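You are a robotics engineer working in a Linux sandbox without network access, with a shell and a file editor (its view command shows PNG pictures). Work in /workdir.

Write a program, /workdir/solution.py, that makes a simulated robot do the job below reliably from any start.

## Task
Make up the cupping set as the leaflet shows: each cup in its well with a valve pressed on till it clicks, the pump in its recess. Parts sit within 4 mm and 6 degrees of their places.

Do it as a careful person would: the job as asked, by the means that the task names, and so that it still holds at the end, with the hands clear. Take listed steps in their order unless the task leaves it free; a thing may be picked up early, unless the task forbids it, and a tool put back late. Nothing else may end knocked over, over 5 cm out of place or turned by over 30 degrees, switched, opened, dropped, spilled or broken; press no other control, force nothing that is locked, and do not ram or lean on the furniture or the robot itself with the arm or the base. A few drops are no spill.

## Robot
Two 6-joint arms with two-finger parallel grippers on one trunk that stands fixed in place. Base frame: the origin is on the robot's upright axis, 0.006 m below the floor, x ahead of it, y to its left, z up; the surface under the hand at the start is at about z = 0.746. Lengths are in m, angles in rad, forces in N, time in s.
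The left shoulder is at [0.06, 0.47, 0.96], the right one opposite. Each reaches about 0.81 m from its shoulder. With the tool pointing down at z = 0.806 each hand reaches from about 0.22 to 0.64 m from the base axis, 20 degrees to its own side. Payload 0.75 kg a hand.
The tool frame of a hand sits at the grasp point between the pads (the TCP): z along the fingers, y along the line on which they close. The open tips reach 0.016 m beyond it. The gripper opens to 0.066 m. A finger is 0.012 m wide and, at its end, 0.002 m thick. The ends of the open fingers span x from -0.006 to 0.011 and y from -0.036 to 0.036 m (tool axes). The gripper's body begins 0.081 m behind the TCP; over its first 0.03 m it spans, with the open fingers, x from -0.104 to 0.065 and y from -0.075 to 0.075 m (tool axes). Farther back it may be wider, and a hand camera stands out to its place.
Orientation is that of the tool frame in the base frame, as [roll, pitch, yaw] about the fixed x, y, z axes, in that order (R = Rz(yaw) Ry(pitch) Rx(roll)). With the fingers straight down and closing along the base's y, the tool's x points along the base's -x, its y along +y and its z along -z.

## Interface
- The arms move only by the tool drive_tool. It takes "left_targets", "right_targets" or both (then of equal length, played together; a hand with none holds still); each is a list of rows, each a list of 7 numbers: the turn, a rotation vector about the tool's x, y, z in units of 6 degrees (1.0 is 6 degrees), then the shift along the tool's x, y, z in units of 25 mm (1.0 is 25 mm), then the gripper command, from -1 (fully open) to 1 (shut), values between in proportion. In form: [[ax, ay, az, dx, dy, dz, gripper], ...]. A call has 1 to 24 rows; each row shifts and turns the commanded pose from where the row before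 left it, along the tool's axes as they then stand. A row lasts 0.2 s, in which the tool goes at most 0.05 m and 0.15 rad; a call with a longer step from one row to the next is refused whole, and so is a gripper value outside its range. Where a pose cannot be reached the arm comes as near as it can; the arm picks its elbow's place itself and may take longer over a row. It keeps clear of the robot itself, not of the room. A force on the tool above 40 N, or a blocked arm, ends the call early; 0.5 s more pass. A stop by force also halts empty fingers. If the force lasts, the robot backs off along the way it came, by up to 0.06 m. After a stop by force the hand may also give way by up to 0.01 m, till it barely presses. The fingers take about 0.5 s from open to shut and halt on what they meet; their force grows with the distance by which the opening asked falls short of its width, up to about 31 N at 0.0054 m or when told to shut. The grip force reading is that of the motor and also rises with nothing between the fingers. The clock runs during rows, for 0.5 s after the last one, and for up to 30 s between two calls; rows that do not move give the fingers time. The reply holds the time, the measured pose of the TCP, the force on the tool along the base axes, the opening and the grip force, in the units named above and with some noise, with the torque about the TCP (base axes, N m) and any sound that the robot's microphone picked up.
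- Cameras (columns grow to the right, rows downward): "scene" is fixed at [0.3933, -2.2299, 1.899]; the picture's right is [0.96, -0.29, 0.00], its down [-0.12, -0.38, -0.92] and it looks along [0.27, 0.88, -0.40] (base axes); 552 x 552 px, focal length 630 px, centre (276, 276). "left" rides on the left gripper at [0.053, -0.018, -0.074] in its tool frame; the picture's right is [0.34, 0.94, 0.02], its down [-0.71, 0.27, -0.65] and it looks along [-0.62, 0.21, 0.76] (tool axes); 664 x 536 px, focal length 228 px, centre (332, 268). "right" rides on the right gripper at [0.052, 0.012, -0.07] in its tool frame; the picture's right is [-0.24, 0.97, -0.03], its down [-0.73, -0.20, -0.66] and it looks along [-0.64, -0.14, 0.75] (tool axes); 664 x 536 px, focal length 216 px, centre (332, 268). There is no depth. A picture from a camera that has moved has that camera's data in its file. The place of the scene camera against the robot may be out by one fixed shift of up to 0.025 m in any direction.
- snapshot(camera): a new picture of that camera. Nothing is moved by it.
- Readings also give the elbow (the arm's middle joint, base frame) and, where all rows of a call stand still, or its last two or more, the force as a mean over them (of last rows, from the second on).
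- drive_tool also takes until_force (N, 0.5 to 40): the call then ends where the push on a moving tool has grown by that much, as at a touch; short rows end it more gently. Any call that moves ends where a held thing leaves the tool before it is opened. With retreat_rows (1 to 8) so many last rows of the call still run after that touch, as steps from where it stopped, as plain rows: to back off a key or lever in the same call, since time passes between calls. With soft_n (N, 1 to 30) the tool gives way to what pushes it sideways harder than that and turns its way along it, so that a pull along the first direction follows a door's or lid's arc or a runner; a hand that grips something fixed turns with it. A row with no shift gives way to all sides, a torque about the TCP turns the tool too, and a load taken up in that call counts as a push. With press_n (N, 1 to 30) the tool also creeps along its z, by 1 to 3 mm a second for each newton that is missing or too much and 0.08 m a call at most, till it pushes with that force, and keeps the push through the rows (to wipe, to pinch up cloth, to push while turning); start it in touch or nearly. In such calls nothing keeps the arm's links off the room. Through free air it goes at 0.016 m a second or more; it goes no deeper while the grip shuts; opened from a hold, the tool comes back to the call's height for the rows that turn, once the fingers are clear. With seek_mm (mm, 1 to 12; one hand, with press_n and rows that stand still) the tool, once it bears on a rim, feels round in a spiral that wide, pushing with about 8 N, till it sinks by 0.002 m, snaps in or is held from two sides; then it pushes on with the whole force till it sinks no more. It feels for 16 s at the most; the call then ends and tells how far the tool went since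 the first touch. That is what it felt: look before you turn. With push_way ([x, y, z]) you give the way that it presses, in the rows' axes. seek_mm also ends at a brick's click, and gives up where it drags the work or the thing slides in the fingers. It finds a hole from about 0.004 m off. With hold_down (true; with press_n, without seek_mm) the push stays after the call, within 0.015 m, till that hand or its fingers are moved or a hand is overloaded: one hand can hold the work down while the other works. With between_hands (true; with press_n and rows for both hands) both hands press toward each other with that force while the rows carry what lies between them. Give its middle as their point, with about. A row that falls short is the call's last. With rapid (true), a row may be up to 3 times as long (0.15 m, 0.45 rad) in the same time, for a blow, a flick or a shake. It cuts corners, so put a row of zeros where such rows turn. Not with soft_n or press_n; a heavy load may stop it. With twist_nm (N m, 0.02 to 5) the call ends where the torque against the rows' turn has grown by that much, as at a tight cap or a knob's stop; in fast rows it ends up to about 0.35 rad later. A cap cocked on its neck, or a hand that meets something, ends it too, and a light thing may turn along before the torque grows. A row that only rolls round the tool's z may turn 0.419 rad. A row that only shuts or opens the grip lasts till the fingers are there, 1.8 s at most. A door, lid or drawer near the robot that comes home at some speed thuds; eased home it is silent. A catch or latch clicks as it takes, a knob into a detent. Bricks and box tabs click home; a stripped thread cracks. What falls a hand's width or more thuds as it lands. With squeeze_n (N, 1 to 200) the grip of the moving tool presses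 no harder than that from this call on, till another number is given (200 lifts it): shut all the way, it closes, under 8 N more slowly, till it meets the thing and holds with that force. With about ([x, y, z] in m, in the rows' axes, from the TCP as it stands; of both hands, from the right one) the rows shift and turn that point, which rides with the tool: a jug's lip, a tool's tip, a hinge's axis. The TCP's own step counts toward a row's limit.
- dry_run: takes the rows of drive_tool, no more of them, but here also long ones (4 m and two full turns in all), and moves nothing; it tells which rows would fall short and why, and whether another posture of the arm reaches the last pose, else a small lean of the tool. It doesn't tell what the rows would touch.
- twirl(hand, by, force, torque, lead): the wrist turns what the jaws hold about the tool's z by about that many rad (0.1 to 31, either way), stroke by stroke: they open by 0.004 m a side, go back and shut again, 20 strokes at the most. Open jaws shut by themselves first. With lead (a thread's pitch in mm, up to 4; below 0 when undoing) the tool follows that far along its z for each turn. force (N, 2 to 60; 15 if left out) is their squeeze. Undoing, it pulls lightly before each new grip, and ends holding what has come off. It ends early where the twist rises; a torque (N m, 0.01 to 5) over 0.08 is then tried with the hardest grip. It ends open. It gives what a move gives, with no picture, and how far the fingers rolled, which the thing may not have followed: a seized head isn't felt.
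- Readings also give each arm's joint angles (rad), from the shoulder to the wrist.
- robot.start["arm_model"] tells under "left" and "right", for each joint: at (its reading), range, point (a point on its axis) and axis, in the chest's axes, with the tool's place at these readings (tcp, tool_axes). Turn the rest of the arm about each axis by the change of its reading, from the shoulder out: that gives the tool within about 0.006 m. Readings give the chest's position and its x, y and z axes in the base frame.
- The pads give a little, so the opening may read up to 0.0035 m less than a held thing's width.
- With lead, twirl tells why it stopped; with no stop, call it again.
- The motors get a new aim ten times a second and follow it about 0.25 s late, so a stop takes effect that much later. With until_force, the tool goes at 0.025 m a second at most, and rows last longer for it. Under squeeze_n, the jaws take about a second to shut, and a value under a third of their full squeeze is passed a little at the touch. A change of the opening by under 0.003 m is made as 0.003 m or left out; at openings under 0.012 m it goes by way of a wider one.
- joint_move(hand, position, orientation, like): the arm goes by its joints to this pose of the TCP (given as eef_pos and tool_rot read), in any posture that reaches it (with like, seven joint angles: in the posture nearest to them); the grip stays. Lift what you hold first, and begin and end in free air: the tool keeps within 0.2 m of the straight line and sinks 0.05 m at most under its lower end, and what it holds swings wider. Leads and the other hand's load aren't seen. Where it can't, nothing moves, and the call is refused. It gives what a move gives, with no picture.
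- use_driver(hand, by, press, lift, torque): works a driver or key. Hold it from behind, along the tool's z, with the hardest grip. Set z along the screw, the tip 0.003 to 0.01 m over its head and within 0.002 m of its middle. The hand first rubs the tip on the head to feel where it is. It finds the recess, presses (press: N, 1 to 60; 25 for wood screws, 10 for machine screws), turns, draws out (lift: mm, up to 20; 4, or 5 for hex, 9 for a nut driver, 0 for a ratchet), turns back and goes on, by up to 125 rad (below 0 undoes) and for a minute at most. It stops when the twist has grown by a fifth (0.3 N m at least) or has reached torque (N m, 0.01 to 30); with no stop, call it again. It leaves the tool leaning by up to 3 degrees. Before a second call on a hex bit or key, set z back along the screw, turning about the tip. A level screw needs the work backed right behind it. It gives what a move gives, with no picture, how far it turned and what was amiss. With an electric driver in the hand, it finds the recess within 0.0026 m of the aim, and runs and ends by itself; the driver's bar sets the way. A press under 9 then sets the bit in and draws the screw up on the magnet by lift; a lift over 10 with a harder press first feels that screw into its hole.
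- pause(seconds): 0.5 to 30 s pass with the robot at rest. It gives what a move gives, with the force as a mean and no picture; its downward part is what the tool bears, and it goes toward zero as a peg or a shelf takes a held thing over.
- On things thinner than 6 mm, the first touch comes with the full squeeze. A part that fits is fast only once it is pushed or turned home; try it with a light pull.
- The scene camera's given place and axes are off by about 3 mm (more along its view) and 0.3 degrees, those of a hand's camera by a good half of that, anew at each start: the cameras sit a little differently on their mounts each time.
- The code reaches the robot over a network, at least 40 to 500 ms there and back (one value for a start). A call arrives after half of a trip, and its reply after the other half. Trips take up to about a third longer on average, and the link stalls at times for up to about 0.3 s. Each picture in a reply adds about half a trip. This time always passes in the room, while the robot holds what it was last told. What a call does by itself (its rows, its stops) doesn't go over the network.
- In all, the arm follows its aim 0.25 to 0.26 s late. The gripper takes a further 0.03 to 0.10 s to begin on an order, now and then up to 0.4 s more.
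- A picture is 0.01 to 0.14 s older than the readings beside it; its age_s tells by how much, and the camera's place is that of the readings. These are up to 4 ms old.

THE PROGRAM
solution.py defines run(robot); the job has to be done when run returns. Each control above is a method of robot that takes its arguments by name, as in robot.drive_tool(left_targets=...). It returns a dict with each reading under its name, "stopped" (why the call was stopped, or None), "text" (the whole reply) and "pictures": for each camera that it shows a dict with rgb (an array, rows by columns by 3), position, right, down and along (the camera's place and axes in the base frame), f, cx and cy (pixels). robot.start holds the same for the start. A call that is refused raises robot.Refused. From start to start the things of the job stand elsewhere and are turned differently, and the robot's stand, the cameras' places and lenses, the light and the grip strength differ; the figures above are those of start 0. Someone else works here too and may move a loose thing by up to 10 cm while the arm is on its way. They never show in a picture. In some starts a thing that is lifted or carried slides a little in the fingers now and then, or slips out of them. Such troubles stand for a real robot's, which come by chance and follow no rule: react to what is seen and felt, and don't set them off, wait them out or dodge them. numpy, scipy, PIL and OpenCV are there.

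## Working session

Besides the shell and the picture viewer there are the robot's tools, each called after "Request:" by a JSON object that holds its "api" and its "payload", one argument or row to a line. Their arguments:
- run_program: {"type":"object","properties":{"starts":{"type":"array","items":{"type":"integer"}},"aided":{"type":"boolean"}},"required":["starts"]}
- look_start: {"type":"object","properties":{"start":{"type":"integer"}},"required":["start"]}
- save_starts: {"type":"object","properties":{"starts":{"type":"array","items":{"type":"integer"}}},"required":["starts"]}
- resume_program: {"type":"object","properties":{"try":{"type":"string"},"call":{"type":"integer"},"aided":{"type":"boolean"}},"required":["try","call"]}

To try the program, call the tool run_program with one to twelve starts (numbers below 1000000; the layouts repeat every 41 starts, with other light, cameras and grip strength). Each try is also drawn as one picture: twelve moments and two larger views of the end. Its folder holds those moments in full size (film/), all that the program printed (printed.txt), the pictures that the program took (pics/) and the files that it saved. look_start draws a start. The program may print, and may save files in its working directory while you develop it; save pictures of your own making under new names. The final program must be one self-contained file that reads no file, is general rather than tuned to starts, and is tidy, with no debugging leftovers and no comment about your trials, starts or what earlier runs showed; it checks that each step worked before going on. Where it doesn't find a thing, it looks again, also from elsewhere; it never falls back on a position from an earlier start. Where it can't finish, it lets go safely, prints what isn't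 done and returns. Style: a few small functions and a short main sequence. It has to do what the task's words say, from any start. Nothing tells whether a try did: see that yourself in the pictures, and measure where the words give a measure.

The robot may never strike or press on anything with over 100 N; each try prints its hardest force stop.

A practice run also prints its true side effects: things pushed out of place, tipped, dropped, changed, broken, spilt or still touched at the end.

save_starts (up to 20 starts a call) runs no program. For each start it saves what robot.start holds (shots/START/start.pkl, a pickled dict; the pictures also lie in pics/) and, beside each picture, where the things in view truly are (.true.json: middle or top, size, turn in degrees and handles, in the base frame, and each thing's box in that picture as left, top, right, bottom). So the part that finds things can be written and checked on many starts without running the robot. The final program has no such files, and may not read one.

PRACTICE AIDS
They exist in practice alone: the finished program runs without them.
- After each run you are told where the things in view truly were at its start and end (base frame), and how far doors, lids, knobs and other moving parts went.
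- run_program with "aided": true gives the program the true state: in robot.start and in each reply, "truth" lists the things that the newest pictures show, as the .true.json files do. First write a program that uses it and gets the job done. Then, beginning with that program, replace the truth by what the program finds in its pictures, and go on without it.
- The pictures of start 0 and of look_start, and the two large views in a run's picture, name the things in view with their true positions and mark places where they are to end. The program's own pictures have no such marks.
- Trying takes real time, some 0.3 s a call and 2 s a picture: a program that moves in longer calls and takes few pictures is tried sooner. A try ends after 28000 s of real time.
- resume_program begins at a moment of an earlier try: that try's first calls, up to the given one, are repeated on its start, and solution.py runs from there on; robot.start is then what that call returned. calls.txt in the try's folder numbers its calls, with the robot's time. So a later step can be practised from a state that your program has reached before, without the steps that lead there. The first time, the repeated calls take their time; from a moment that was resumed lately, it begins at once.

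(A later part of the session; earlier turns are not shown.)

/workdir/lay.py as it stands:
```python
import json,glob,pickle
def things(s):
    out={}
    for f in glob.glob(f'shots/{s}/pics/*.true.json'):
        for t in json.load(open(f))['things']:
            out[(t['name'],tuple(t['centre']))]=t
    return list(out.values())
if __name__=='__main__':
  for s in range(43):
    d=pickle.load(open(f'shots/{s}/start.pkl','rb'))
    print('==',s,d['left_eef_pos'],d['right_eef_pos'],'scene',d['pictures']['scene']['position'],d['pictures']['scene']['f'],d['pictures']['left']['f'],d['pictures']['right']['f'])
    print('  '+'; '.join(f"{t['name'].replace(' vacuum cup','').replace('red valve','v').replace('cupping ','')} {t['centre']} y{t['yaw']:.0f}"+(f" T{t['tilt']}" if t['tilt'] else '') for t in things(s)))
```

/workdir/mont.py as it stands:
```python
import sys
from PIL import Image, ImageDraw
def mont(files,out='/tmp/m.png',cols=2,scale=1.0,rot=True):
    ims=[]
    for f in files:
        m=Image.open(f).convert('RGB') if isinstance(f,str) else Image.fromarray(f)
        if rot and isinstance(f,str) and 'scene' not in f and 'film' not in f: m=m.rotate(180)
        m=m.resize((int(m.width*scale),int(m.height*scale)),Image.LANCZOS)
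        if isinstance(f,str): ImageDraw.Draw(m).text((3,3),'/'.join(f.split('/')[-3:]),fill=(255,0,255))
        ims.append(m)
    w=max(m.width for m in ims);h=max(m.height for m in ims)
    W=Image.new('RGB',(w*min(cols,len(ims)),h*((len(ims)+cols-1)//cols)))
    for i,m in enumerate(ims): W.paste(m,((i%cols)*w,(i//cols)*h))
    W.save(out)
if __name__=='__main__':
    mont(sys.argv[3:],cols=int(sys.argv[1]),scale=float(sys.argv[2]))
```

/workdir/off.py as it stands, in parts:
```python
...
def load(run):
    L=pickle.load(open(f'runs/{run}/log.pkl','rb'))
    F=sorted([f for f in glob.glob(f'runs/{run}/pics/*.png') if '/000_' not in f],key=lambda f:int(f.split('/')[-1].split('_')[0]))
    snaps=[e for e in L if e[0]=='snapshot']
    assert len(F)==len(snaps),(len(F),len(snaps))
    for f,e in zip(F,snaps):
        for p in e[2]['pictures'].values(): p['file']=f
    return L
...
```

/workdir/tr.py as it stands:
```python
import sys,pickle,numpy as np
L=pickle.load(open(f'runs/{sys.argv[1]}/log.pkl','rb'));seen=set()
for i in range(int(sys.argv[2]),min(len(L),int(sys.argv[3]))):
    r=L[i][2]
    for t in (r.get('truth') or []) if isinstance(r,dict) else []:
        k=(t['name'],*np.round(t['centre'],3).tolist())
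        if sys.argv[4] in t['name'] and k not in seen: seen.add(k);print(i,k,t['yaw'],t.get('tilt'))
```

```bash
cd /workdir && cat src/60_plan.py src/70_find.py
```

```text
# ---------------------------------------------------------------- planning

PLAY = 0.008    # how much wider than a part the fingers open
Plan = collections.namedtuple('Plan', 'cost part arm width pick place seat')


def squared(arm, pose):
    """The same pose of a round part, spun so that its y axis is level and, if it stands, across the arm's reach."""
    z = pose[:3, 2]
    y = unit(np.cross(z, (pose - arm.base)[:3, 3] * [1, 1, 0] if z[2] > 0.7 else -UP))
    return frame(pose[:3, 3], np.c_[np.cross(y, z), y, z])


def let_go_pose(bench, seat):
    """Where a part is let go; the pump a little high, as the fingers do not fit into its recess."""
    return shift(z=0.005 * (seat is PUMP_SEAT)) @ bench.holder @ seat.pose


def tool_costs(bench, arm, part, tools, width, rough=False):
    """How awkward and cramped each of some tool poses is around a part.

    A rough cost heeds only the table and the trunk. After failures with the part, tighter poses will do.
    """
    costs, downward = np.full(tools.shape[:-2], np.inf), (tools[..., 2, 2] < -0.25) & (abs(tools[..., 2, 1]) < 0.6)
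    costs[downward] = arm.postures(tools[downward])[1] + 3 * tools[downward][:, 2, 1] ** 2
    costs[costs > 4] = np.inf
    hand = hand_points(width + PLAY)
    hand = hand[ConvexHull(hand).vertices] if rough else hand
    points = carry(tools[np.isfinite(costs)], hand)
    gaps = np.minimum(points[..., 2] - bench.table(), trunk_gaps(points)) if rough else bench.gaps(points, part)
    ease = ((gaps + 0.0007 * min(part.failures, 5)) / (0.003 + 0.12 * (FINGERTIP[2] - hand[:, 2]))).min(-1)
    costs[np.isfinite(costs)] += np.where(ease > 0.1, 2 * np.maximum(0, 1 - ease) ** 2, np.inf)
    return costs


def grip_costs(bench, part, pose, rough=False):
    """For each arm, the cost of each grip on a part at a pose, and the tool's best pose for it."""
    kind, table = part.kind, {}
    for arm in bench.arms:
        tools = squared(arm, pose) @ kind.spins @ kind.grips[:, None]
        costs = np.zeros(tools.shape[:2])
        for width in np.unique(kind.widths):
            costs[kind.widths == width] = tool_costs(bench, arm, part, tools[kind.widths == width], width, rough)
        best = range(len(costs)), costs.argmin(1)
        table[arm] = costs[best] + kind.drawbacks / 2, tools[best]
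    return table


def best_leg(part, starts, stops, seat=None):
    """The cheapest way for one grip to take a part from one pose to another, given the grip costs at both.

    After a failure with the part, other grips get their turn.
    """
    legs = []
    for arm in starts:
        way = length((starts[arm][1] - stops[arm][1])[:, :3, 3])
        extra = part.kind.seating_drawbacks if seat else 0.5 + 0.5 * part.moves ** 2 + (part.kind.drawbacks > 1) * 2 * way
        costs = starts[arm][0] + stops[arm][0] + extra
        grip = (costs + 0.4 * part.failures * chance.random(len(costs))).argmin()
        legs.append(Plan(costs[grip], part, arm, part.kind.widths[grip], starts[arm][1][grip], stops[arm][1][grip], seat))
    return min(legs, key=first)


def spare_poses(bench, part):
    """Poses in which a part can be put down on the bare table, within easy reach of both arms or of one."""
    kind, spots = part.kind, MAP[::17, ::17][bench.room[::17, ::17] > 0.04] + (bench.table() + 0.001) * UP
    spots = spots[bench.part_gaps(spots + 0.02 * UP, part) > 0.05]
    reaches = np.array([length(spots - arm.base[:3, 3]) for arm in bench.arms])
    for_both, for_one = reaches.max(0), abs(reaches - 0.5) + 0.5 * length(spots - bench.holder[:3, 3])
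    spots = spots[np.union1d(np.argsort(for_both)[:16], np.argsort(for_one)[:, :4])]
    poses = np.array([pose for spot in spots for pose in resting_poses(kind, spot, 12)]).reshape(-1, 4, 4)
    skins = carry(poses, kind.skin) + 0.004 * UP
    return poses[(bench.gaps(skins, part).min(1) > 0.002) & (bench.part_gaps(skins, part).min(1) > 0.03)]


def plan_move(bench, parts, seat, direct=True):
    """The best move of one of some parts: straight to a seat, or to a spot from where another grip gets it there."""
    def by_way_of(pose, rough):
        stops = grip_costs(bench, part, pose, rough)
        leg = best_leg(part, picks[part], stops)
        risk = 15 * max(0, 0.09 - read_map(bench.inland, pose[None, :3, 3])[0])
        return leg._replace(cost=leg.cost + risk + best_leg(part, stops, ends, seat).cost)

    def lowest(table):
        return min(costs.min() for costs, _ in table.values())

    picks = {part: grip_costs(bench, part, part.pose) for part in parts}
    ends = grip_costs(bench, parts[0], let_go_pose(bench, seat))
    plans = [best_leg(part, picks[part], ends, seat) for part in parts]
    plans = [plan if direct else plan._replace(cost=np.inf) for plan in plans]
    for part in sorted(parts, key=lambda part: lowest(picks[part])):
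        if min(plans, key=first).cost > lowest(picks[part]) + lowest(ends) + 1.2:
            poses = sorted(spare_poses(bench, part), key=lambda pose: by_way_of(pose, True).cost)
            plans += [by_way_of(pose, False) for pose in poses[:4] + poses[4:40:6]]
    return min(plans, key=first)


# ---------------------------------------------------------------- finding things

def spot_holder(bench):
    """Sweep the table from on high until a camera shows the holder; gives that arm."""
    for swing, arm in itertools.product((0.8, 0.25, 1.2, -0.3, 0.55, 0), bench.arms):
        arm.move(PARKED + [swing * arm.sign[0], 0.15, -0.2, 0, -0.35, 0])
        view = arm.look()
        seen_from = sight_holder(view)
        if seen_from is not None:
            bench.holder, _ = calibrate(bench.arms, [(view, seen_from)])
            return arm
        arm.move(PARKED)
    raise Setback('the holder is not in sight')


def find_holder(bench):
    """Locate the holder and calibrate both arms on it."""
    finder = spot_holder(bench)
    for distance in (0.3, 0.26, 0.34):
        sightings = []
        for arm in (finder, bench.other(finder)):
            bench.park(bench.other(arm))
            for wish in ((0, 1, 0), (-1, 1.1, 1.4), (0, 1.5, 0), (1, 1.1, -1.4), (0.5, 0.7, 0), (-0.75, 0.7, 0)):
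                view = bench.view(arm, bench.holder[:3, 3], distance, *wish)
                seen_from = sight_holder(view, bench.holder)
                if seen_from is not None:
                    sightings.append((view, seen_from))
                    bench.holder, agree = calibrate(bench.arms, sightings)
        views = {arm: [view for view, _ in sightings if view.arm is arm] for arm in bench.arms}
        dbg('holder', len(sightings), agree.sum(), bench.holder[:3, 3] * 1000, [arm.error * 1000 for arm in bench.arms])
        if min(map(len, views.values())) >= 3 and (~agree).sum() <= 1:
            for view, seen_from in sightings:
                view.pose = bench.holder @ seen_from
            for arm in bench.arms:
                bench.learn_green(views[arm])
            return
    raise Setback('the looks at the holder do not agree')


def follow_holder(bench, arm):
    """Find the holder again with a free hand, in case it has been moved."""
    for wish in ((0, 1.1), (-0.7, 0.9), (0.7, 0.9)):
        view = bench.view(arm, bench.holder[:3, 3], 0.32, *wish)
        seen_from = sight_holder(view, bench.holder)
        if seen_from is not None:
            x, y, *_, yaw = difference(bench.holder, view.pose @ inverse(seen_from))
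            bench.holder = bench.holder @ shift(x, y) @ turn('z', yaw)
            dbg('holder moved', x, y, yaw)
            bench.settle()
            return


def recognise(bench, parts, views):
    """Give each of some parts of one family the pose in which the views show it, or None."""
    kinds, options = list(dict.fromkeys(part.kind for part in parts)), []
    for part in parts:
        part.pose = None
    spots = likely_spots(kinds[len(kinds) // 2], views, bench.table() + BOARD)
    for spot in spots[bench.part_gaps(spots) > 0][:len(parts) + 3]:
        on_holder = (abs(carry(inverse(bench.holder), spot)) < HOLDER)[:2].all()
        options += identify(kinds, np.r_[spot[:2], bench.table() + (0.018 if on_holder else 0.006)], views)
    options += [(*best_fit(VALVE, [bench.holder @ seat.pose], views, 0.004), VALVE) for seat in VALVE_SEATS
                if VALVE in kinds and bench.part_in(seat.under) and not bench.part_in(seat)]
    for score, pose, kind in sorted(options, key=first, reverse=True):
        waiting = [part for part in parts if part.kind is kind and part.pose is None]
        if score > 0.68 and waiting and bench.part_gaps(carry(pose, [kind.middle * UP])) > 0.003:
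            waiting[0].pose = pose
            dbg('found', kind.name, round(score, 2), pose[:3, 3] * 1000, pose[:3, 2].round(2).tolist())


def seek(bench, parts, near):
    """Look for some parts, first near a point and then wherever they have been looked for least."""
    families = [[part for part in parts if part.kind in kinds] for kinds in (CUPS, [PUMP], [VALVE])]
    targets = np.vstack([near, carry(bench.holder, grid(np.arange(-0.55, 0.6, 0.1), np.arange(-0.2, 0.2, 0.09), [0]))])
    remoteness, views = length(targets - near), []
    for reach in np.linspace(0.1, 0.25, 8):
        target = targets[remoteness.argmin()]
        remoteness += 3 * reach * np.exp(-(length(targets - target) / reach) ** 2)
        arm = bench.nearest(target)
        bench.park(bench.other(arm))
        views += [bench.view(arm, target, 0.27, around, 1.15, -around) for around in chance.normal((-1, 1), 0.3)]
        for family in families:
            if any(part.pose is None for part in family):
                recognise(bench, family, views)
        if all(part.pose is not None for part in parts):
            return


def refine(part, views, slack, guesses=(), fresh=None):
    """Update a part's pose from close views; it is lost if they, or a fresh one among them, do not show it."""
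    kind, part.last_seen = part.kind, part.middle()
    score, pose = best_fit(kind, [part.pose, *guesses], views, slack)
    dbg('refine', kind.name, round(score, 2), round(match(kind, pose, views[-1:]), 2), (pose - part.pose)[:3, 3] * 1000, pose[:3, 2].round(2).tolist())
    keep('refine', kind, pose, views)
    part.pose = pose if score > 0.5 and (not fresh or match(kind, pose, [fresh]) > 0.35) else None
    if part.pose is None:
        raise Setback(f'the {kind.name} is not where it was expected')
    heading, tilt = np.arctan2(pose[1, 2], pose[0, 2]), np.arccos(pose[2, 2])
    for at_rest in (0, np.pi / 2) if kind is VALVE else (0,):
        if abs(tilt - at_rest) < (0.17 if kind is VALVE else 0.11):
            guess = shift(*part.middle()) @ turn('z', heading) @ turn('y', at_rest) @ shift(z=-kind.middle)
            part.pose = fit(kind, guess, views, 0.002, (0.01, 0.01, 1e-4, 1e-4))


def offset(kind, pose, goal):
    """How far either end of a part is from a goal at most: sideways, and up or down."""
    ends = np.outer([0, kind.height], UP)
    off = carry(pose, ends) - carry(goal, ends)
    return np.array([length(off[:, :2]).max(), abs(off[:, 2]).max()])


def register(bench, views):
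    """Line views up with the holder where it shows well enough; tells whether it did in any."""
    lined_up = False
    for view in views:
        rough, view.lowest = view.pose, bench.holder[2, 3]
        for reaches in ((6, 4, 3, 2), (18, 12, 8, 5, 3, 2)):
            share = align(view, bench.holder, reaches, (0.001, 0.002))
            dbg('register', view.arm.side, round(share, 2), (view.pose @ inverse(rough) @ bench.holder - bench.holder)[:3, 3] * 1000)
            if share > 0.45:
                lined_up = True
                break
            view.pose = rough
    return lined_up


def sits_in(bench, part, seat):
    """Whether a part, as last seen, is home in a seat."""
    dbg('CONFIRM', seat.name, offset(part.kind, part.pose, bench.holder @ seat.pose) * 1000)
    return (offset(part.kind, part.pose, bench.holder @ seat.pose) < [0.007, 0.0045]).all()


def confirm(bench, seat, views):
    """Check that the views show a seat's part in it. If not, it counts as loose, or a valve's cup does."""
    part, suspect = bench.part_in(seat), bench.part_in(seat.under or seat)
    part.pose, suspect.seat = bench.holder @ seat.pose, None
    refine(part, views, 0.003)
    if not sits_in(bench, part, seat):
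        raise Setback(f'{seat.name} is not in place')
    suspect.seat = seat.under or seat
```

```bash
cd /workdir && cat src/30_vision.py; cat build.py ed.py s.sh n.sh mock.sh
```

```text
# ---------------------------------------------------------------- pictures

# What each kind of surface is richer in than the things around it.
TINTS = {
    'light': lambda r, g, b: g,
    'dark': lambda r, g, b: -g,
    'wood': lambda r, g, b: 2 * r - 3 * g,
    'clear': lambda r, g, b: 400 * (b + 10) / (np.maximum(r, g) + 10),
    'red': lambda r, g, b: r - g,
    'yellow': lambda r, g, b: g - b,
    'teal': lambda r, g, b: b - r,
}


def camera_pose(picture):
    axes = Rotation.from_matrix(np.c_[picture['right'], picture['down'], picture['along']])
    return frame(picture['position'], axes.as_matrix())


class View:
    """A hand camera's picture with the camera's pose."""

    def __init__(self, arm, picture):
        self.arm, self.reading, self.given = arm, arm.reading(), camera_pose(picture)
        self.focal, self.centre = picture['f'], np.array([picture['cx'], picture['cy']]) - 0.5
        self.image = cv2.GaussianBlur(np.asarray(picture['rgb'], np.float32), (0, 0), 0.7)
        self.pose = self.calibrated(arm.error, arm.mount)
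        self.open, self.lowest = np.zeros(self.image.shape[:2], np.float32), 0
        self.open[3:-len(self.open) // 6, 3:-3] = 1
        self.hide_fingers(arm, arm.mount)

    def calibrated(self, error, mount):
        true, read = self.arm.forward(np.array([self.reading + error, self.reading]))
        return true @ inverse(read) @ self.given @ inverse(self.arm.given_mount) @ mount

    def hide_fingers(self, arm, seen_from):
        """Take an arm's fingers out of the open part of the picture, given the camera's pose in that tool's frame."""
        hand = np.zeros(self.open.shape, np.uint8)
        for finger in finger_points(float(arm.sensed('opening')), FINGER[:, 0]):
            for ends in zip(finger, finger[1:]):
                cv2.fillConvexPoly(hand, cv2.convexHull(self.project(np.vstack(ends), seen_from).astype(np.int32)), 1)
        black = cv2.dilate(hand, np.ones((25, 25))) & (self.image.max(2) < 55) & (np.ptp(self.image, axis=2) < 25)
        self.open[cv2.dilate(black, np.ones((5, 5))) | cv2.erode(hand, np.ones((15, 15))) > 0] = 0

    def project(self, points, pose=None):
        pose = self.pose if pose is None else pose
        seen = (points - pose[:3, 3]) @ pose[:3, :3]
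        return seen[..., :2] / np.maximum(seen[..., 2:], 0.003) * self.focal + self.centre

    def scale(self, point):
        """Pixels per metre at a point."""
        return self.focal / length(point - self.pose[:3, 3])

    def sample(self, pixels, layer=None):
        layer = self.image if layer is None else layer
        places = pixels.astype(np.float32).reshape(len(pixels), -1, 2)
        return cv2.remap(layer, places, None, cv2.INTER_LINEAR).reshape(pixels.shape[:-1] + layer.shape[2:])

    def shows(self, pixels):
        return self.sample(pixels, self.open) > 0.99

    def tint(self, pixels, name):
        return TINTS[name](*np.moveaxis(self.sample(pixels), -1, 0))

    def hue(self, pixels):
        """The colours of some pixels, whatever their lightness."""
        levels = np.log(self.sample(pixels) + 5)
        return levels - levels.mean(-1, keepdims=True)

    def falls(self, pixels, name):
        """How much a tint falls over two steps along rows of pixels. White may be lighter or darker than its setting."""
        if name == 'white':
            colours = self.sample(pixels)
            return length(colours[:, :-2] - colours[:, 2:])
        tints = self.tint(pixels, name)
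        return tints[:, :-2] - tints[:, 2:]

    def edges(self, outline, reach):
        """Look across each point of an outline for the place where its tint falls away.

        Gives the points whose edge was found, its pixels, their outward normals, and how many were in sight.
        """
        found, in_sight = [np.zeros((0, 7))], 0
        steps = np.arange(-reach - 1, reach + 1.01, 0.5)
        for points, normals, name in outline:
            if not len(points):
                continue
            pixels = self.project(points)
            fall = self.falls(pixels[:, None] + steps[:, None] * normals[:, None], name)
            peaks = fall[:, 1:-1] * (fall[:, 1:-1] >= fall[:, 2:]) * (fall[:, 1:-1] > fall[:, :-2])
            best, each = (peaks * np.exp(-0.5 * (steps[2:-2] / reach) ** 2)).argmax(1), range(len(points))
            before, peak, after = (fall[each, best + k] for k in range(3))
            across = steps[best + 2] + np.clip((before - after) / np.minimum(before - 2 * peak + after, -1e-6), -1, 1) / 4
            edge = pixels + across[:, None] * normals
            visible = self.shows(pixels) & self.shows(edge)
            found.append(np.c_[points, edge, normals][visible & (peaks[each, best] > 4)])
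            in_sight += visible.sum()
        return *np.split(np.vstack(found), [3, 5], axis=1), in_sight

    def misfit(self, edges, moved=np.eye(4), pose=None):
        points, pixels, normals, _ = edges
        return ((self.project(carry(moved, points), pose) - pixels) * normals).sum(1)

    def contrasts(self, outline):
        """For each point of an outline in sight, from -1 to 1, how plainly its tint falls away just there."""
        edges, values = self.edges(outline, 3), [np.zeros(0)]
        offset = np.linalg.solve(edges[2].T @ edges[2] + 8 * np.eye(2), -edges[2].T @ self.misfit(edges))
        for points, normals, name in outline:
            if len(points):
                steps = np.arange(-4, 5)[:, None] * max(1, 0.0008 * self.scale(points[0]))
                pixels = (self.project(points) + offset)[:, None] + steps * normals[:, None]
                falls = self.falls(pixels, name)
                plain = np.tanh(falls[:, 3] / 10) * np.minimum(1, 1.2 * abs(falls[:, 3]) / (abs(falls).max(1) + 1e-6))
                values.append(plain[self.shows(pixels[:, 3:6]).all(1)])
        return np.concatenate(values)

    def agreement(self, outline, within=1.0):
        """How many points of an outline lie on an edge, and how many are in sight."""
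        edges = self.edges(outline, 3)
        return np.array([(abs(self.misfit(edges)) < within).sum(), edges[3]])


# ---------------------------------------------------------------- the holder

# The holder's frame lies in the middle of its top, x along the wells from the broadest, y away from the recess.
HOLDER = np.array([0.158, 0.085, 0.022])
WELLS = np.array([[-115, 40, 29], [-45.5, 40, 26], [18, 40, 23], [75.5, 40, 20], [127, 40, 17]]) / 1000
RECESS = np.array([[-94, -60], [72, -60], [72, -74], [96, -74], [96, -14], [72, -14], [72, -28], [-94, -28]]) / 1000
DEPTH = 0.013


def along_polygon(corners, step=0.005):
    """Points along a counter-clockwise polygon in the plane z = 0, and their outward normals."""
    points, normals = [], []
    for a, b in zip(corners, np.roll(corners, -1, 0)):
        count = max(1, int(length(b - a) / step))
        points += [[*(a + (b - a) * (k + 0.5) / count), 0] for k in range(count)]
        normals += [np.cross([*unit(b - a), 0], UP)] * count
    return np.array(points), np.array(normals)


def circle(count):
    angles = np.arange(count) * 2 * np.pi / count
    return np.c_[np.cos(angles), np.sin(angles)]


BORDER = along_polygon(HOLDER[:2] * [[-1, -1], [1, -1], [1, 1], [-1, 1]])
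RIMS = [np.vstack(both) for both in zip(along_polygon(RECESS),
                                        *(along_polygon(well[:2] + 1.009 * well[2] * circle(32)) for well in WELLS))]


def inside_hollows(points):
    """How far points of the holder's frame lie inside a well or the recess, seen from above."""
    flat = points[..., None, :2]
    slots = np.minimum(flat - RECESS[[0, 2]], [[RECESS[4, 0], RECESS[6, 1]], RECESS[4]] - flat).min(-1)
    return np.maximum((WELLS[:, 2] - length(flat - WELLS[:, :2])).max(-1), slots.max(-1))


def holder_outline(view, holder):
    """The holder's edges that show from a view, as (points, outward normals in the picture, tint)."""
    eye = carry(inverse(holder), view.pose[:3, 3])
    (border, outward), (rim, wall) = BORDER, RIMS
    facing = ((eye - border) * outward).sum(1) > 0
    floor = rim - DEPTH * UP
    behind_rim = inside_hollows(rim + (rim - eye) * DEPTH / eye[2])
    floor_shows = (inside_hollows(floor + (eye - floor) * DEPTH / (eye[2] + DEPTH)) > 0.002) & (behind_rim < -0.002)
    outline = []
    for points, normals, chosen, name in ((border, outward, ~facing, 'wood'), (border, outward, facing, 'light'),
                                          (rim, wall, behind_rim > 0.002, 'light'),
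                                          (rim, wall, behind_rim < -0.002, 'dark'),
                                          (floor, wall, floor_shows, 'light')):
        points, normals = carry(holder, points[chosen]), normals[chosen] @ holder[:3, :3].T
        along = unit(view.project(points + 1e-4 * np.cross(UP, normals)) - view.project(points))
        outline.append((points, along[:, ::-1] * [-1, 1], name))
    return outline


def align(view, holder, reaches, spread):
    """Correct a view's pose by the holder's edges; gives the share of them that then fit."""
    start, change = view.pose, np.zeros(6)
    for reach in reaches:
        edges = view.edges(holder_outline(view, holder), reach)
        change = robust_fit(lambda six: view.misfit(edges, pose=start @ nudge(six)), change,
                            np.repeat(spread, 3), reach / 5, rounds=2)
        view.pose = start @ nudge(change)
    fitting, in_sight = view.agreement(holder_outline(view, holder))
    return (length(change[:3]) < 0.12 and length(change[3:]) < 0.25) * fitting / max(in_sight, 150)


def shows_hollows(view, holder):
    """Whether the floors of the wells and the recess are plainly lighter than the top around them."""
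    eye = carry(inverse(holder), view.pose[:3, 3])
    top = grid(np.arange(-0.15, 0.15, 0.004), np.arange(-0.08, 0.08, 0.004), [0])
    pixels = view.project(carry(holder, top))
    light, shown = view.tint(pixels, 'light'), view.shows(pixels)
    floors = light[shown & (np.minimum(inside_hollows(top), inside_hollows(top + (top - eye) * DEPTH / eye[2])) > 0.002)]
    wood = light[shown & (inside_hollows(top) < -0.003)]
    return min(len(floors), len(wood)) > 150 and np.percentile(floors, 50) > 1.15 * np.percentile(wood, 80)


def holder_guesses(view, height):
    """Likely (camera pose, holder pose) pairs for a view whose camera may lean some degrees from its given pose."""
    cell, start, guesses = 0.005, view.pose, []
    xs, ys, local = np.arange(0.05, 0.95, cell), np.arange(-0.75, 0.75, cell), np.arange(-38, 39) * cell
    stencils = {}
    for yaw in np.radians(np.arange(-180, 180, 6)):
        points = carry(turn('z', -yaw), grid(local, local, [0])).reshape(len(local), len(local), 3)
        beyond = (abs(points[..., :2]) - HOLDER[:2]).max(-1)
        hollow, rim = inside_hollows(points) > 0, (beyond > 0) & (beyond < 0.02)
        top = (beyond <= 0) & ~hollow
        stencils[yaw] = (1.3 * hollow / hollow.sum() + 0.7 * rim / rim.sum() - 2 * top / top.sum()).astype(np.float32)
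    for lean in grid([-0.09, 0, 0.09], [-0.09, 0, 0.09], [0]):
        pose = frame(start[:3, 3], nudge([0, 0, 0, *lean])[:3, :3] @ start[:3, :3])
        pixels = view.project(grid(xs, ys, [height]).reshape(len(xs), len(ys), 3), pose)
        light, shown = np.log(view.tint(pixels, 'light') + 30), view.shows(pixels)
        light = np.tanh(4 * (light - np.median(light[shown]) + 0.15)) * shown
        for yaw, stencil in stencils.items():
            _, score, _, (j, i) = cv2.minMaxLoc(cv2.matchTemplate(light, stencil, cv2.TM_CCORR))
            guesses.append((score, pose, shift(xs[i + 38], ys[j + 38], height) @ turn('z', yaw)))
    return [guess[1:] for guess in sorted(guesses, key=lambda guess: -guess[0])[:6]]


def sight_holder(view, expected=None):
    """The camera's pose in the holder's frame, or None if the picture does not show the holder."""
    start, best, result = view.pose, 0.55, None
    for search in (False, True):
        if search:
            guesses = holder_guesses(view, 0.765 if expected is None else expected[2, 3])
        else:
            guesses = [] if expected is None else [(start, expected)]
        for view.pose, holder in guesses:
            share = align(view, holder, (14, 10, 7, 5, 3, 2, 2), (0.05, 0.2)) * shows_hollows(view, holder)
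            if share > best:
                best, result = share, inverse(holder) @ view.pose
            if share > 0.8:
                break
        view.pose = start
        if best > 0.7:
            break
    return result


def calibrate(arms, sightings):
    """Fit the joints' errors, the cameras' mounts and the holder's pose to (view, camera in holder) pairs.

    Gives the holder's pose and which of the sightings agree with it.
    """
    view, seen_from = sightings[0]
    rough = view.pose @ inverse(seen_from)
    rough = shift(*rough[:3, 3]) @ turn('z', np.arctan2(rough[1, 0], rough[0, 0]))

    def unpack(values):
        fixes = {arm: (row[:6], nudge(row[6:]) @ arm.given_mount) for arm, row in zip(arms, values[4:].reshape(2, 12))}
        return rough @ shift(*values[:3]) @ turn('z', values[3]), fixes

    def misfit(values):
        holder, fixes = unpack(values)
        return np.concatenate([difference(holder, view.calibrated(*fixes[view.arm]) @ inverse(seen_from))
                               / np.repeat([0.0015, 0.006], 3) / length(seen_from[:3, 3])
                               for view, seen_from in sightings])

    spread = np.r_[0.2, 0.2, 0.2, 0.5, np.tile([0.03, 0.005, 0.006, 0.08, 0.02, 0.06] + [0.0015] * 3 + [0.003] * 3, 2)]
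    values = robust_fit(lambda at: misfit(at) / 30, np.zeros(28), spread * 30, 1)
    values = robust_fit(lambda at: misfit(at) / 3, values, spread * 3, 1, rounds=2)
    holder, fixes = unpack(values)
    for arm in arms:
        arm.error, arm.mount = fixes[arm]
    return holder, abs(misfit(values)).reshape(-1, 6).max(1) < 8


import sys,glob,re
def source(dev=True,extra=None):
    s=''.join(open(f).read() for f in sorted(glob.glob('/workdir/src/[0-9]*.py')))
    if dev: return s+(open(extra).read() if extra else '')+open('/workdir/dev.py').read()
    return re.sub(r'(?m)^ *(dbg|keep)\(.*\n','',s).rstrip()+'\n'
if __name__=='__main__':
    open('/workdir/solution.py','w').write(source(sys.argv[1]=='dev',*sys.argv[2:]))
def edit(p,*pairs):
    import glob
    p=glob.glob(f'/workdir/src/{p}_*.py')[0] if isinstance(p,int) else p
    s=open(p).read()
    for a,b in pairs:
        if isinstance(a,tuple): i=s.index(a[0]);j=s.index(a[1],i) if a[1] else len(s);s=s[:i]+b+s[j:]
        else:
            assert a in s,(p,a);s=s.replace(a,b)
    open(p,'w').write(s)
for r in "$@"; do echo "== $r"; grep -E "PLAN|CAUGHT|SETBACK|pressed" runs/$r/notes.txt | sed -E 's/tilts (\[[^]]*\]).*/\1/; s/PLAN the //; s/valve on the/V/; s/ cup//; s/pressed ([0-9]+) \[.* ([0-9.]+) ?\]/p\1 \2N/; s/ final//; s/ 0\.0[0-9]+ \[/ [/' | tr '\n' ';' | cut -c1-2500; echo; done
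# n.sh run lo hi [exclude]
awk -F'[][]' -v a=$2 -v b=$3 '$2>=a && $2<=b' runs/$1/notes.txt | grep -Ev "${4:-register}" | cut -c1-150
python3 t5.py $(seq 0 2 40) > /tmp/a.txt 2>&1 & python3 t5.py $(seq 1 2 40) > /tmp/b.txt 2>&1; wait; cat /tmp/a.txt /tmp/b.txt | sort -n | sed 's/  */ /g' | awk 'NF>4'
```

```bash
cd /workdir && bash s.sh 018_start24 018_start64; bash n.sh 018_start24 560 730 "register|refine|held|cup "
```

```text
== 018_start24
[53] broad 0.01 left [21, 21];[84] large 0.43 left [28, 28];[119] medium 0.56 left relay [0, 0];[143] medium 0.05 right [7, 7];[176] small 0.35 right [28, 28];[212] slim 0.55 left relay [0, 0];[235] slim 0.04 right [7, 7];[267] V broad 0.34 right [14, 14];[295] p4 10.6N True;[308] V large 0.14 right [-7, -7];[329] CAUGHT;[335] CAUGHT;[355] p11 14.3N True;[370] V medium 0.94 right relay [-6, -6];[391] V medium 1.85 right relay [1, 1];[408] V medium 2.07 right relay [1, 1];[429] V medium 2.03 left relay [-1, -1];[451] V medium 2.12 right [-20, 70];[481] p6 18.2N True;[494] V small 3.8 right relay [1, 1];[511] V small 6.02 right relay [1, 1];[529] V small 1.82 right [-20, 70];[550] CAUGHT;[555] CAUGHT;[568] p5 17.N True;[581] V slim inf left [109, -161];[581] SETBACK there is no way to grip the valve;[587] V slim 2.95 right relay [-31, -29];[593] SETBACK stopped in row 4 (right hand): the force on the tool passed its limit at 41 N (the readings are from after the stop); the commanded pose is now the measured one;[601] V slim 3.29 right relay [-18, -15];[608] SETBACK stopped in row 4 (right hand): the force on the tool passed its limit at 48 N (the readings are from after the stop); the commanded pose is now the measured one;[615] V slim 2.27 right relay [-15, -15];[622] SETBACK stopped in row 2 (right hand): the force on the tool passed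 its limit at 45 N (the readings are from after the stop); the commanded pose is now the measured one;[629] V slim 3.15 right relay [-13, -8];[634] SETBACK stopped in row 5 (right hand): the force on the tool passed its limit at 42 N (the readings are from after the stop); the commanded pose is now the measured one;[642] pump 0.46 right [-1, -1];[682] V slim 2.57 right relay [-24, -22];[688] SETBACK stopped in row 5 (right hand): the force on the tool passed its limit at 42 N (the readings are from after the stop); the commanded pose is now the measured one;[695] V slim 2.33 right relay [-15, -15];[715] V slim 1.74 right [-29, 63];[721] SETBACK the right arm stalled;[730] V slim 1.42 right [-22, 70];[766] p7 18.8N True;

== 018_start64
[52] slim 2.72 left relay [-35, -35];[59] SETBACK the left arm stalled;[66] slim 2.13 left [-35, -35];[70] SETBACK the left arm stalled;[78] small 0.22 left [7, 7];[111] medium 0.24 left [-14, -14];[144] large 0.3 left [-21, -21];[180] broad 0.08 left [0, 0];[199] CAUGHT;[216] slim 1.15 left relay [-35, -35];[219] SETBACK the left arm stalled;[226] slim 1.15 left relay [-35, -35];[229] SETBACK the left arm stalled;[236] slim 1.08 left relay [-35, -35];[239] SETBACK the left arm stalled;[248] V small 0.8 right [-20, 70];[280] p5 17.5N True;[293] V medium 1.34 right relay [1, 1];[312] V medium 0.84 right [-20, 70];[342] p5 15.5N True;[355] V large 1.3 right relay [1, 1];[377] V large 1.03 left [-34, 56];[401] CAUGHT;[414] p4 14.8N True;[426] V broad 4.1 right relay [0, 0];[448] V broad 1.51 left [-20, 70];[479] p6 18.4N True;[493] pump 1.11 right [-7, -6];[533] slim 1.08 left relay [-35, -35];[560] slim 0.01 right [14, 14];[580] CAUGHT;[598] V slim 4.45 right relay [21, -18];[605] SETBACK stopped in row 5 (right hand): the force on the tool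 passed its limit at 40 N (the readings are from after the stop); the commanded pose is now the measured one;[613] V slim 3.87 right relay [27, -21];[622] SETBACK stopped in row 1 (right hand): the force on the tool passed its limit at 54 N (the readings are from after the stop); the commanded pose is now the measured one;[630] SETBACK the valve is not where it was expected;[642] V slim 1.27 right [-29, 63];[666] CAUGHT;[681] p6 19.5N True;

[561] lowered True [0.3 0.4 0.4] [-1.2 -0.8 2.7]
[563] offset [0.6 0.4]
[568] pressed 5 [ 0.6 -1.2 17. ] True
[581] SETBACK there is no way to grip the valve
[593] SETBACK stopped in row 4 (right hand): the force on the tool passed its limit at 41 N (the readings are from after the stop); the commanded pose
[608] SETBACK stopped in row 4 (right hand): the force on the tool passed its limit at 48 N (the readings are from after the stop); the commanded pose
[622] SETBACK stopped in row 2 (right hand): the force on the tool passed its limit at 45 N (the readings are from after the stop); the commanded pose
[634] SETBACK stopped in row 5 (right hand): the force on the tool passed its limit at 42 N (the readings are from after the stop); the commanded pose
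[642] CONFIRM the pump [467.2 2.1]
[642] PLAN the pump 0.46 right final 0.03 tilts [-1, -1] [ 364.4 -394.1 779.8] [ 349.3 -112.8 782.9]
[648] at pick [ 0.2 -0. -1.7] [ 2.3 0.2 -0.9]
[649] shut 0.029 0.03 22.4
[664] above [-1.3 0.6 8.1] [0.9, 0.62, 1.59, -0.01, 0.94, -0.55]
[666] lowered True [-0.3 -0.1 1. ] [-3.4 -3.1 1.4]
[671] CONFIRM the pump [0.3 1.2]
[678] CONFIRM the pump [0.6 1.9]
[688] SETBACK stopped in row 5 (right hand): the force on the tool passed its limit at 42 N (the readings are from after the stop); the commanded pose
[700] at pick [ 0.5 -0.1 1. ] [-4.3 -3.4 24.7]
[701] shut 0.0159 0.017 33.3
[708] set down [-0.9 0.1 -0.8] [-1.2 -1.4 1.1]
[721] SETBACK the right arm stalled
```

```bash
cd /workdir && python3 c.py 018_start24 585 595; cat c.py; ls runs | tail -20; ls runs/018_start24
```

```text
585 snapshot {'camera': 'right'}
586 r drive 19 [0.2668, -0.4561, 0.8295] [0.225, -0.059, 0.0, 2.543, -0.236, 0.775, -0.604] [-0.9, -0.3, 1.2] 0.0658 []
587 snapshot {'camera': 'right'}
588 r drive 17 [0.2476, -0.4817, 0.8136] [-0.351, 0.136, 0.0, 2.468, 0.335, 0.956, 0.087] [-3.0, 0.7, 0.6] 0.0658 []
589 r drive 5 [0.2423, -0.4793, 0.8056] [-0.349, 0.18, 0.0, 2.468, 0.337, 0.951, 0.089] [-0.2, -0.8, 1.8] 0.0658 []
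590 snapshot {'camera': 'right'}
591 r drive 5 [0.2428, -0.4773, 0.7731] [-0.325, 0.309, 0.0, 2.461, 0.354, 0.838, 0.002] [-1.8, 0.3, 1.4] 0.0252 []
592 r drive 7 [0.2433, -0.477, 0.7559] [-0.325, 0.382, 0.0, 2.45, 0.377, 0.785, -0.037] [-4.8, -4.4, 29.5] 0.0253 []
593 r drive 5 [0.2434, -0.4771, 0.756] [-0.325, 0.382, 0.0, 2.45, 0.375, 0.785, -0.019] [1.1, -2.5, 12.7] 0.025 ['stops so far: 1, the hardest at 41 N', 'stopped in row 4 (right hand): the force on the tool passed its limit at 41 N (the readings are from after the stop); the commanded pose is now the measured one']
594 l joint 0 [0.3408, 0.4683, 1.0565] [-0.031, -0.304, 0.0, 1.904, 0.054, 1.473, 0.012] [1.2, -0.7, 1.5] 0.0658 ['stops so far: 1, the hardest at 41 N']
595 r drive 8 [0.2452, -0.4775, 0.8068] [-0.325, 0.183, 0.0, 2.45, 0.321, 0.967, 0.065] [1.5, 0.0, -2.3] 0.0252 ['stops so far: 1, the hardest at 41 N']
import sys,pickle,numpy as np
L=pickle.load(open(f'runs/{sys.argv[1]}/log.pkl','rb'))
for i in range(int(sys.argv[2]),int(sys.argv[3])+1):
    n,kw,r=L[i]
    if n=='snapshot' or isinstance(r,str): print(i,n,r if isinstance(r,str) else kw);continue
    h=kw.get('hand') or ('left' if 'left_targets' in kw else 'right')
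    extra=[l for l in r['text'].split('\n') if not l.startswith(('time_s','left_','right_','chest','right joints','left joints'))]
    print(i,h[0],n[:5],len(kw.get(h+'_targets',[])),r[h+'_eef_pos'],r[h+'_joint angles'],r[h+'_force'],r[h+'_opening'],extra)
015_start10
015_start13
015_start21
016_start1
016_start23
016_start27
016_start37
016_start39
016_start5
016_start51
016_start54
017_start23
018_start2
018_start20
018_start24
018_start34
018_start53
018_start64
018_start68
018_start70
calls.txt
film
film.png
log.pkl
notes.txt
pics
printed.txt
solution.py
```

```bash
cd /workdir && grep -n "^\[\(58[0-9]\|59[0-9]\|60[0-9]\|61[0-9]\|62[0-9]\|63[0-9]\|68[0-9]\|69[0-9]\|70[0-9]\)\]" runs/018_start24/notes.txt | grep -v register | cut -c1-170; python3 tr.py 018_start24 570 730 "red valve"; cat rp.py; ls runs/018_start24/pics | sed -n '120,150p' | tr '\n' ' '
```

```text
287:[581] refine valve 0.93 0.93 [ 0.7 -0.5 0.6] [-0.78, 0.62, 0.02] | true [-3, 1, 1] T90
288:[581] PLAN the valve on the slim cup inf left final 0.017 tilts [109, -161] [ 249.1 -474.2 751.5] [ 418.5 -245.7 805.9]
289:[581] SETBACK there is no way to grip the valve
290:[587] refine valve 0.9 0.88 [-0.5 -0.9 0.6] [-0.75, 0.67, 0.03] | true [-3, 0, 2] T90
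291:[587] PLAN the valve on the slim cup 2.95 right relay 0.017 tilts [-31, -29] [ 245.3 -474.4 761. ] [270. -43. 760.3]
292:[590] refine valve 0.89 0.92 [ 1.3 0.5 -3.7] [-0.78, 0.63, -0.01] | true [-2, 0, 0] T90
293:[593] SETBACK stopped in row 4 (right hand): the force on the tool passed its limit at 41 N (the readings are from after the stop); the commanded pose is now the meas
294:[601] refine valve 0.9 0.93 [-0.6 0.8 1.4] [-0.78, 0.62, 0.07] | true [-3, 1, 1] T90
295:[601] PLAN the valve on the slim cup 3.29 right relay 0.017 tilts [-18, -15] [ 244.3 -472.4 760.5] [270. -88.9 762.1]
296:[604] refine valve 0.9 0.91 [ 0.2 -0.5 1. ] [-0.78, 0.62, -0.03] | true [-3, 0, 2] T90
297:[608] SETBACK stopped in row 4 (right hand): the force on the tool passed its limit at 48 N (the readings are from after the stop); the commanded pose is now the meas
298:[615] refine valve 0.91 0.91 [-0.3 -0.4 -0.5] [-0.77, 0.63, 0.03] | true [-3, 1, 2] T90
299:[615] PLAN the valve on the slim cup 2.27 right relay 0.017 tilts [-15, -15] [ 244.9 -471.9 762.9] [270. -88.9 762.1]
300:[617] refine valve 0.88 0.91 [ 0.6 0.2 -0.5] [-0.79, 0.6, -0.09] | true [-3, 1, 2] T90
301:[622] SETBACK stopped in row 2 (right hand): the force on the tool passed its limit at 45 N (the readings are from after the stop); the commanded pose is now the meas
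302:[629] refine valve 0.89 0.9 [-0.2 -0. -1. ] [-0.79, 0.62, 0.06] | true [-3, 1, 2] T90
303:[629] PLAN the valve on the slim cup 3.15 right relay 0.017 tilts [-13, -8] [ 244.7 -469.2 759.8] [270. -87.8 762.8]
304:[631] refine valve 0.86 0.91 [ 1. -0.3 2.9] [-0.79, 0.59, -0.17] | true [-3, 1, 1] T90
305:[634] SETBACK stopped in row 5 (right hand): the force on the tool passed its limit at 42 N (the readings are from after the stop); the commanded pose is now the meas
338:[682] refine valve 0.91 0.9 [ 0.5 -0. -0.6] [-0.79, 0.61, 0.02] | true [-2, 1, 1] T90
339:[682] PLAN the valve on the slim cup 2.57 right relay 0.017 tilts [-24, -22] [ 247.2 -470.8 759.8] [273. -55.2 761.3]
340:[684] refine valve 0.93 0.94 [ 0.2 -0.2 1. ] [-0.8, 0.6, -0.07] | true [-3, 1, 2] T90
341:[688] SETBACK stopped in row 5 (right hand): the force on the tool passed its limit at 42 N (the readings are from after the stop); the commanded pose is now the meas
342:[695] refine valve 0.93 0.93 [-0.4 -0.4 -0.6] [-0.78, 0.62, 0.05] | true [-3, 1, 2] T90
343:[695] PLAN the valve on the slim cup 2.33 right relay 0.017 tilts [-15, -15] [ 244.8 -471.9 762.9] [272.5 -54.3 762.1]
344:[697] refine valve 0.91 0.94 [ 1. -0. -1.8] [-0.79, 0.6, -0.08] | true [-2, 1, 1] T90
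345:[700] at pick [ 0.5 -0.1 1. ] [-4.3 -3.4 24.7]
346:[701] shut 0.0159 0.017 33.3
347:[708] set down [-0.9 0.1 -0.8] [-1.2 -1.4 1.1]
570 ('red valve', 0.445, -0.003, 0.816) -30.0 0
570 ('red valve', 0.437, -0.073, 0.816) 122.0 0
570 ('red valve', 0.43, -0.134, 0.816) -140.0 0
570 ('red valve', 0.426, -0.194, 0.816) -22.0 0
574 ('red valve', 0.242, -0.467, 0.75) -127.0 90
610 ('red valve', 0.242, -0.468, 0.75) -126.0 90
702 ('red valve', 0.242, -0.467, 0.798) -123.0 89
703 ('red valve', 0.342, -0.206, 0.816) -148.0 93
704 ('red valve', 0.271, -0.04, 0.833) -142.0 88
705 ('red valve', 0.268, -0.046, 0.798) -146.0 89
706 ('red valve', 0.266, -0.049, 0.766) -147.0 90
707 ('red valve', 0.265, -0.048, 0.766) -146.0 89
708 ('red valve', 0.266, -0.047, 0.752) -146.0 89
709 ('red valve', 0.266, -0.046, 0.75) -147.0 90
import sys,off
from t3 import *
def replay(run_,stop=None,loud=False):
    off.KEEP=True;off.LOUD=loud;off.LOG.clear();off.KEPT.clear();off.NOTES.clear();L=load(run_)
    init=View.__init__
    def ini(s,arm,p): init(s,arm,p);s.rgb=p['rgb']
    View.__init__=ini
    try: off.run(Replay(L,stop))
    except End as e: print('end',e)
    View.__init__=init
    return L
def show(lo,hi,tags=None,size=330,cols=5,pad=.9):
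    ims=[]
    for i,tag,k,P,W in off.KEPT:
        if lo<=i<=hi and (not tags or tag in tags):
            for v,pose in W:
                v.pose=pose;im=crop(v,k,P,size,pad=pad*(1.6 if k is VALVE else .8));cv2.putText(im,f'{i} {tag} {v.arm.side}',(3,14),0,.5,(255,0,0),1);ims.append(im)
    mont(ims,cols=cols)
if __name__=='__main__':
    lo,hi=int(sys.argv[2]),int(sys.argv[3]);replay(sys.argv[1],hi)
    print('\n'.join(n for n in off.NOTES if lo<=int(n[1:n.index(']')])<=hi and len(sys.argv)>5))
    show(lo,hi,sys.argv[4].split(',') if len(sys.argv)>4 and sys.argv[4]!='-' else None)
230_right.png 231_left.json 231_left.png 233_right.json 233_right.png 234_left.json 234_left.png 242_right.json 242_right.png 243_left.json 243_left.png 248_left.json 248_left.png 252_left.json 252_left.png 255_left.json 255_left.png 273_right.json 273_right.png 277_right.json 277_right.png 279_right.json 279_right.png 290_left.json 290_left.png 291_right.json 291_right.png 292_left.json 292_left.png 294_right.json 294_right.png 
```

```bash
cd /workdir && ls runs/018_start24/pics | grep png | awk -F_ '$1>=578 && $1<=700' | tr '\n' ' '; python3 - <<'E'
from PIL import Image
import glob
fs=[f for f in sorted(glob.glob('/workdir/runs/018_start24/pics/*.png')) if 583<=int(f.split('/')[-1][:3])<=592]
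print(fs)
ims=[Image.open(f) for f in fs[:4]]
W=Image.new('RGB',(664*2,536*2))
for i,im in enumerate(ims): W.paste(im,(664*(i%2),536*(i//2)))
W.save('/tmp/m.png')
E
```

```text
581_right.png 584_right.png 586_right.png 598_left.png 599_right.png 600_left.png 603_right.png 604_left.png 608_right.png 609_left.png 613_right.png 614_left.png 618_right.png 619_left.png 629_right.png 630_left.png 636_right.png 638_right.png 642_right.png 644_right.png 647_right.png 656_right.png 658_right.png 662_right.png 671_right.png 673_right.png 675_right.png 685_right.png 687_right.png 689_right.png 698_right.png ['/workdir/runs/018_start24/pics/584_right.png', '/workdir/runs/018_start24/pics/586_right.png']
```

View /tmp/m.png

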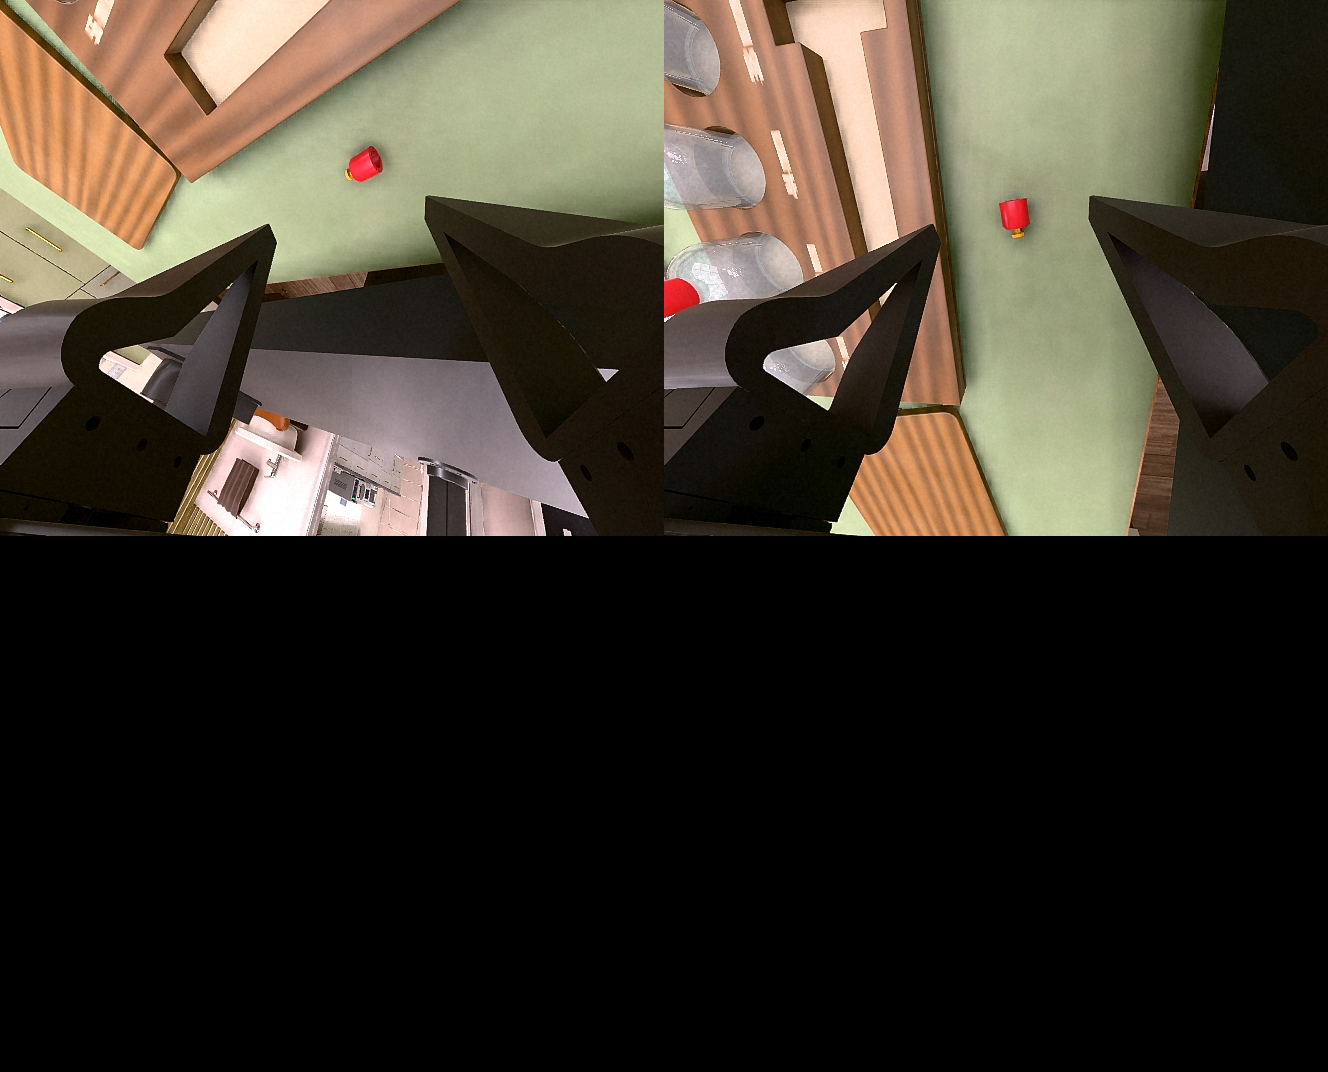

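```bash
cd /workdir && python3 - <<'E'
import pickle,numpy as np
from PIL import Image
import off
L=off.load('018_start24') if hasattr(off,'load') else None
ims=[]
for i in (585,587,590,697):
    n,kw,r=L[i]
    p=list(r['pictures'].values())[0]
    ims.append(Image.fromarray(np.asarray(p['rgb'],np.uint8)))
W=Image.new('RGB',(664*2,536*2))
for i,im in enumerate(ims): W.paste(im,(664*(i%2),536*(i//2)))
W.save('/tmp/m.png')
E
```

```text
Traceback (most recent call last):
  File "<stdin>", line 9, in <module>
TypeError: int() argument must be a string, a bytes-like object or a real number, not 'NoneType'
```

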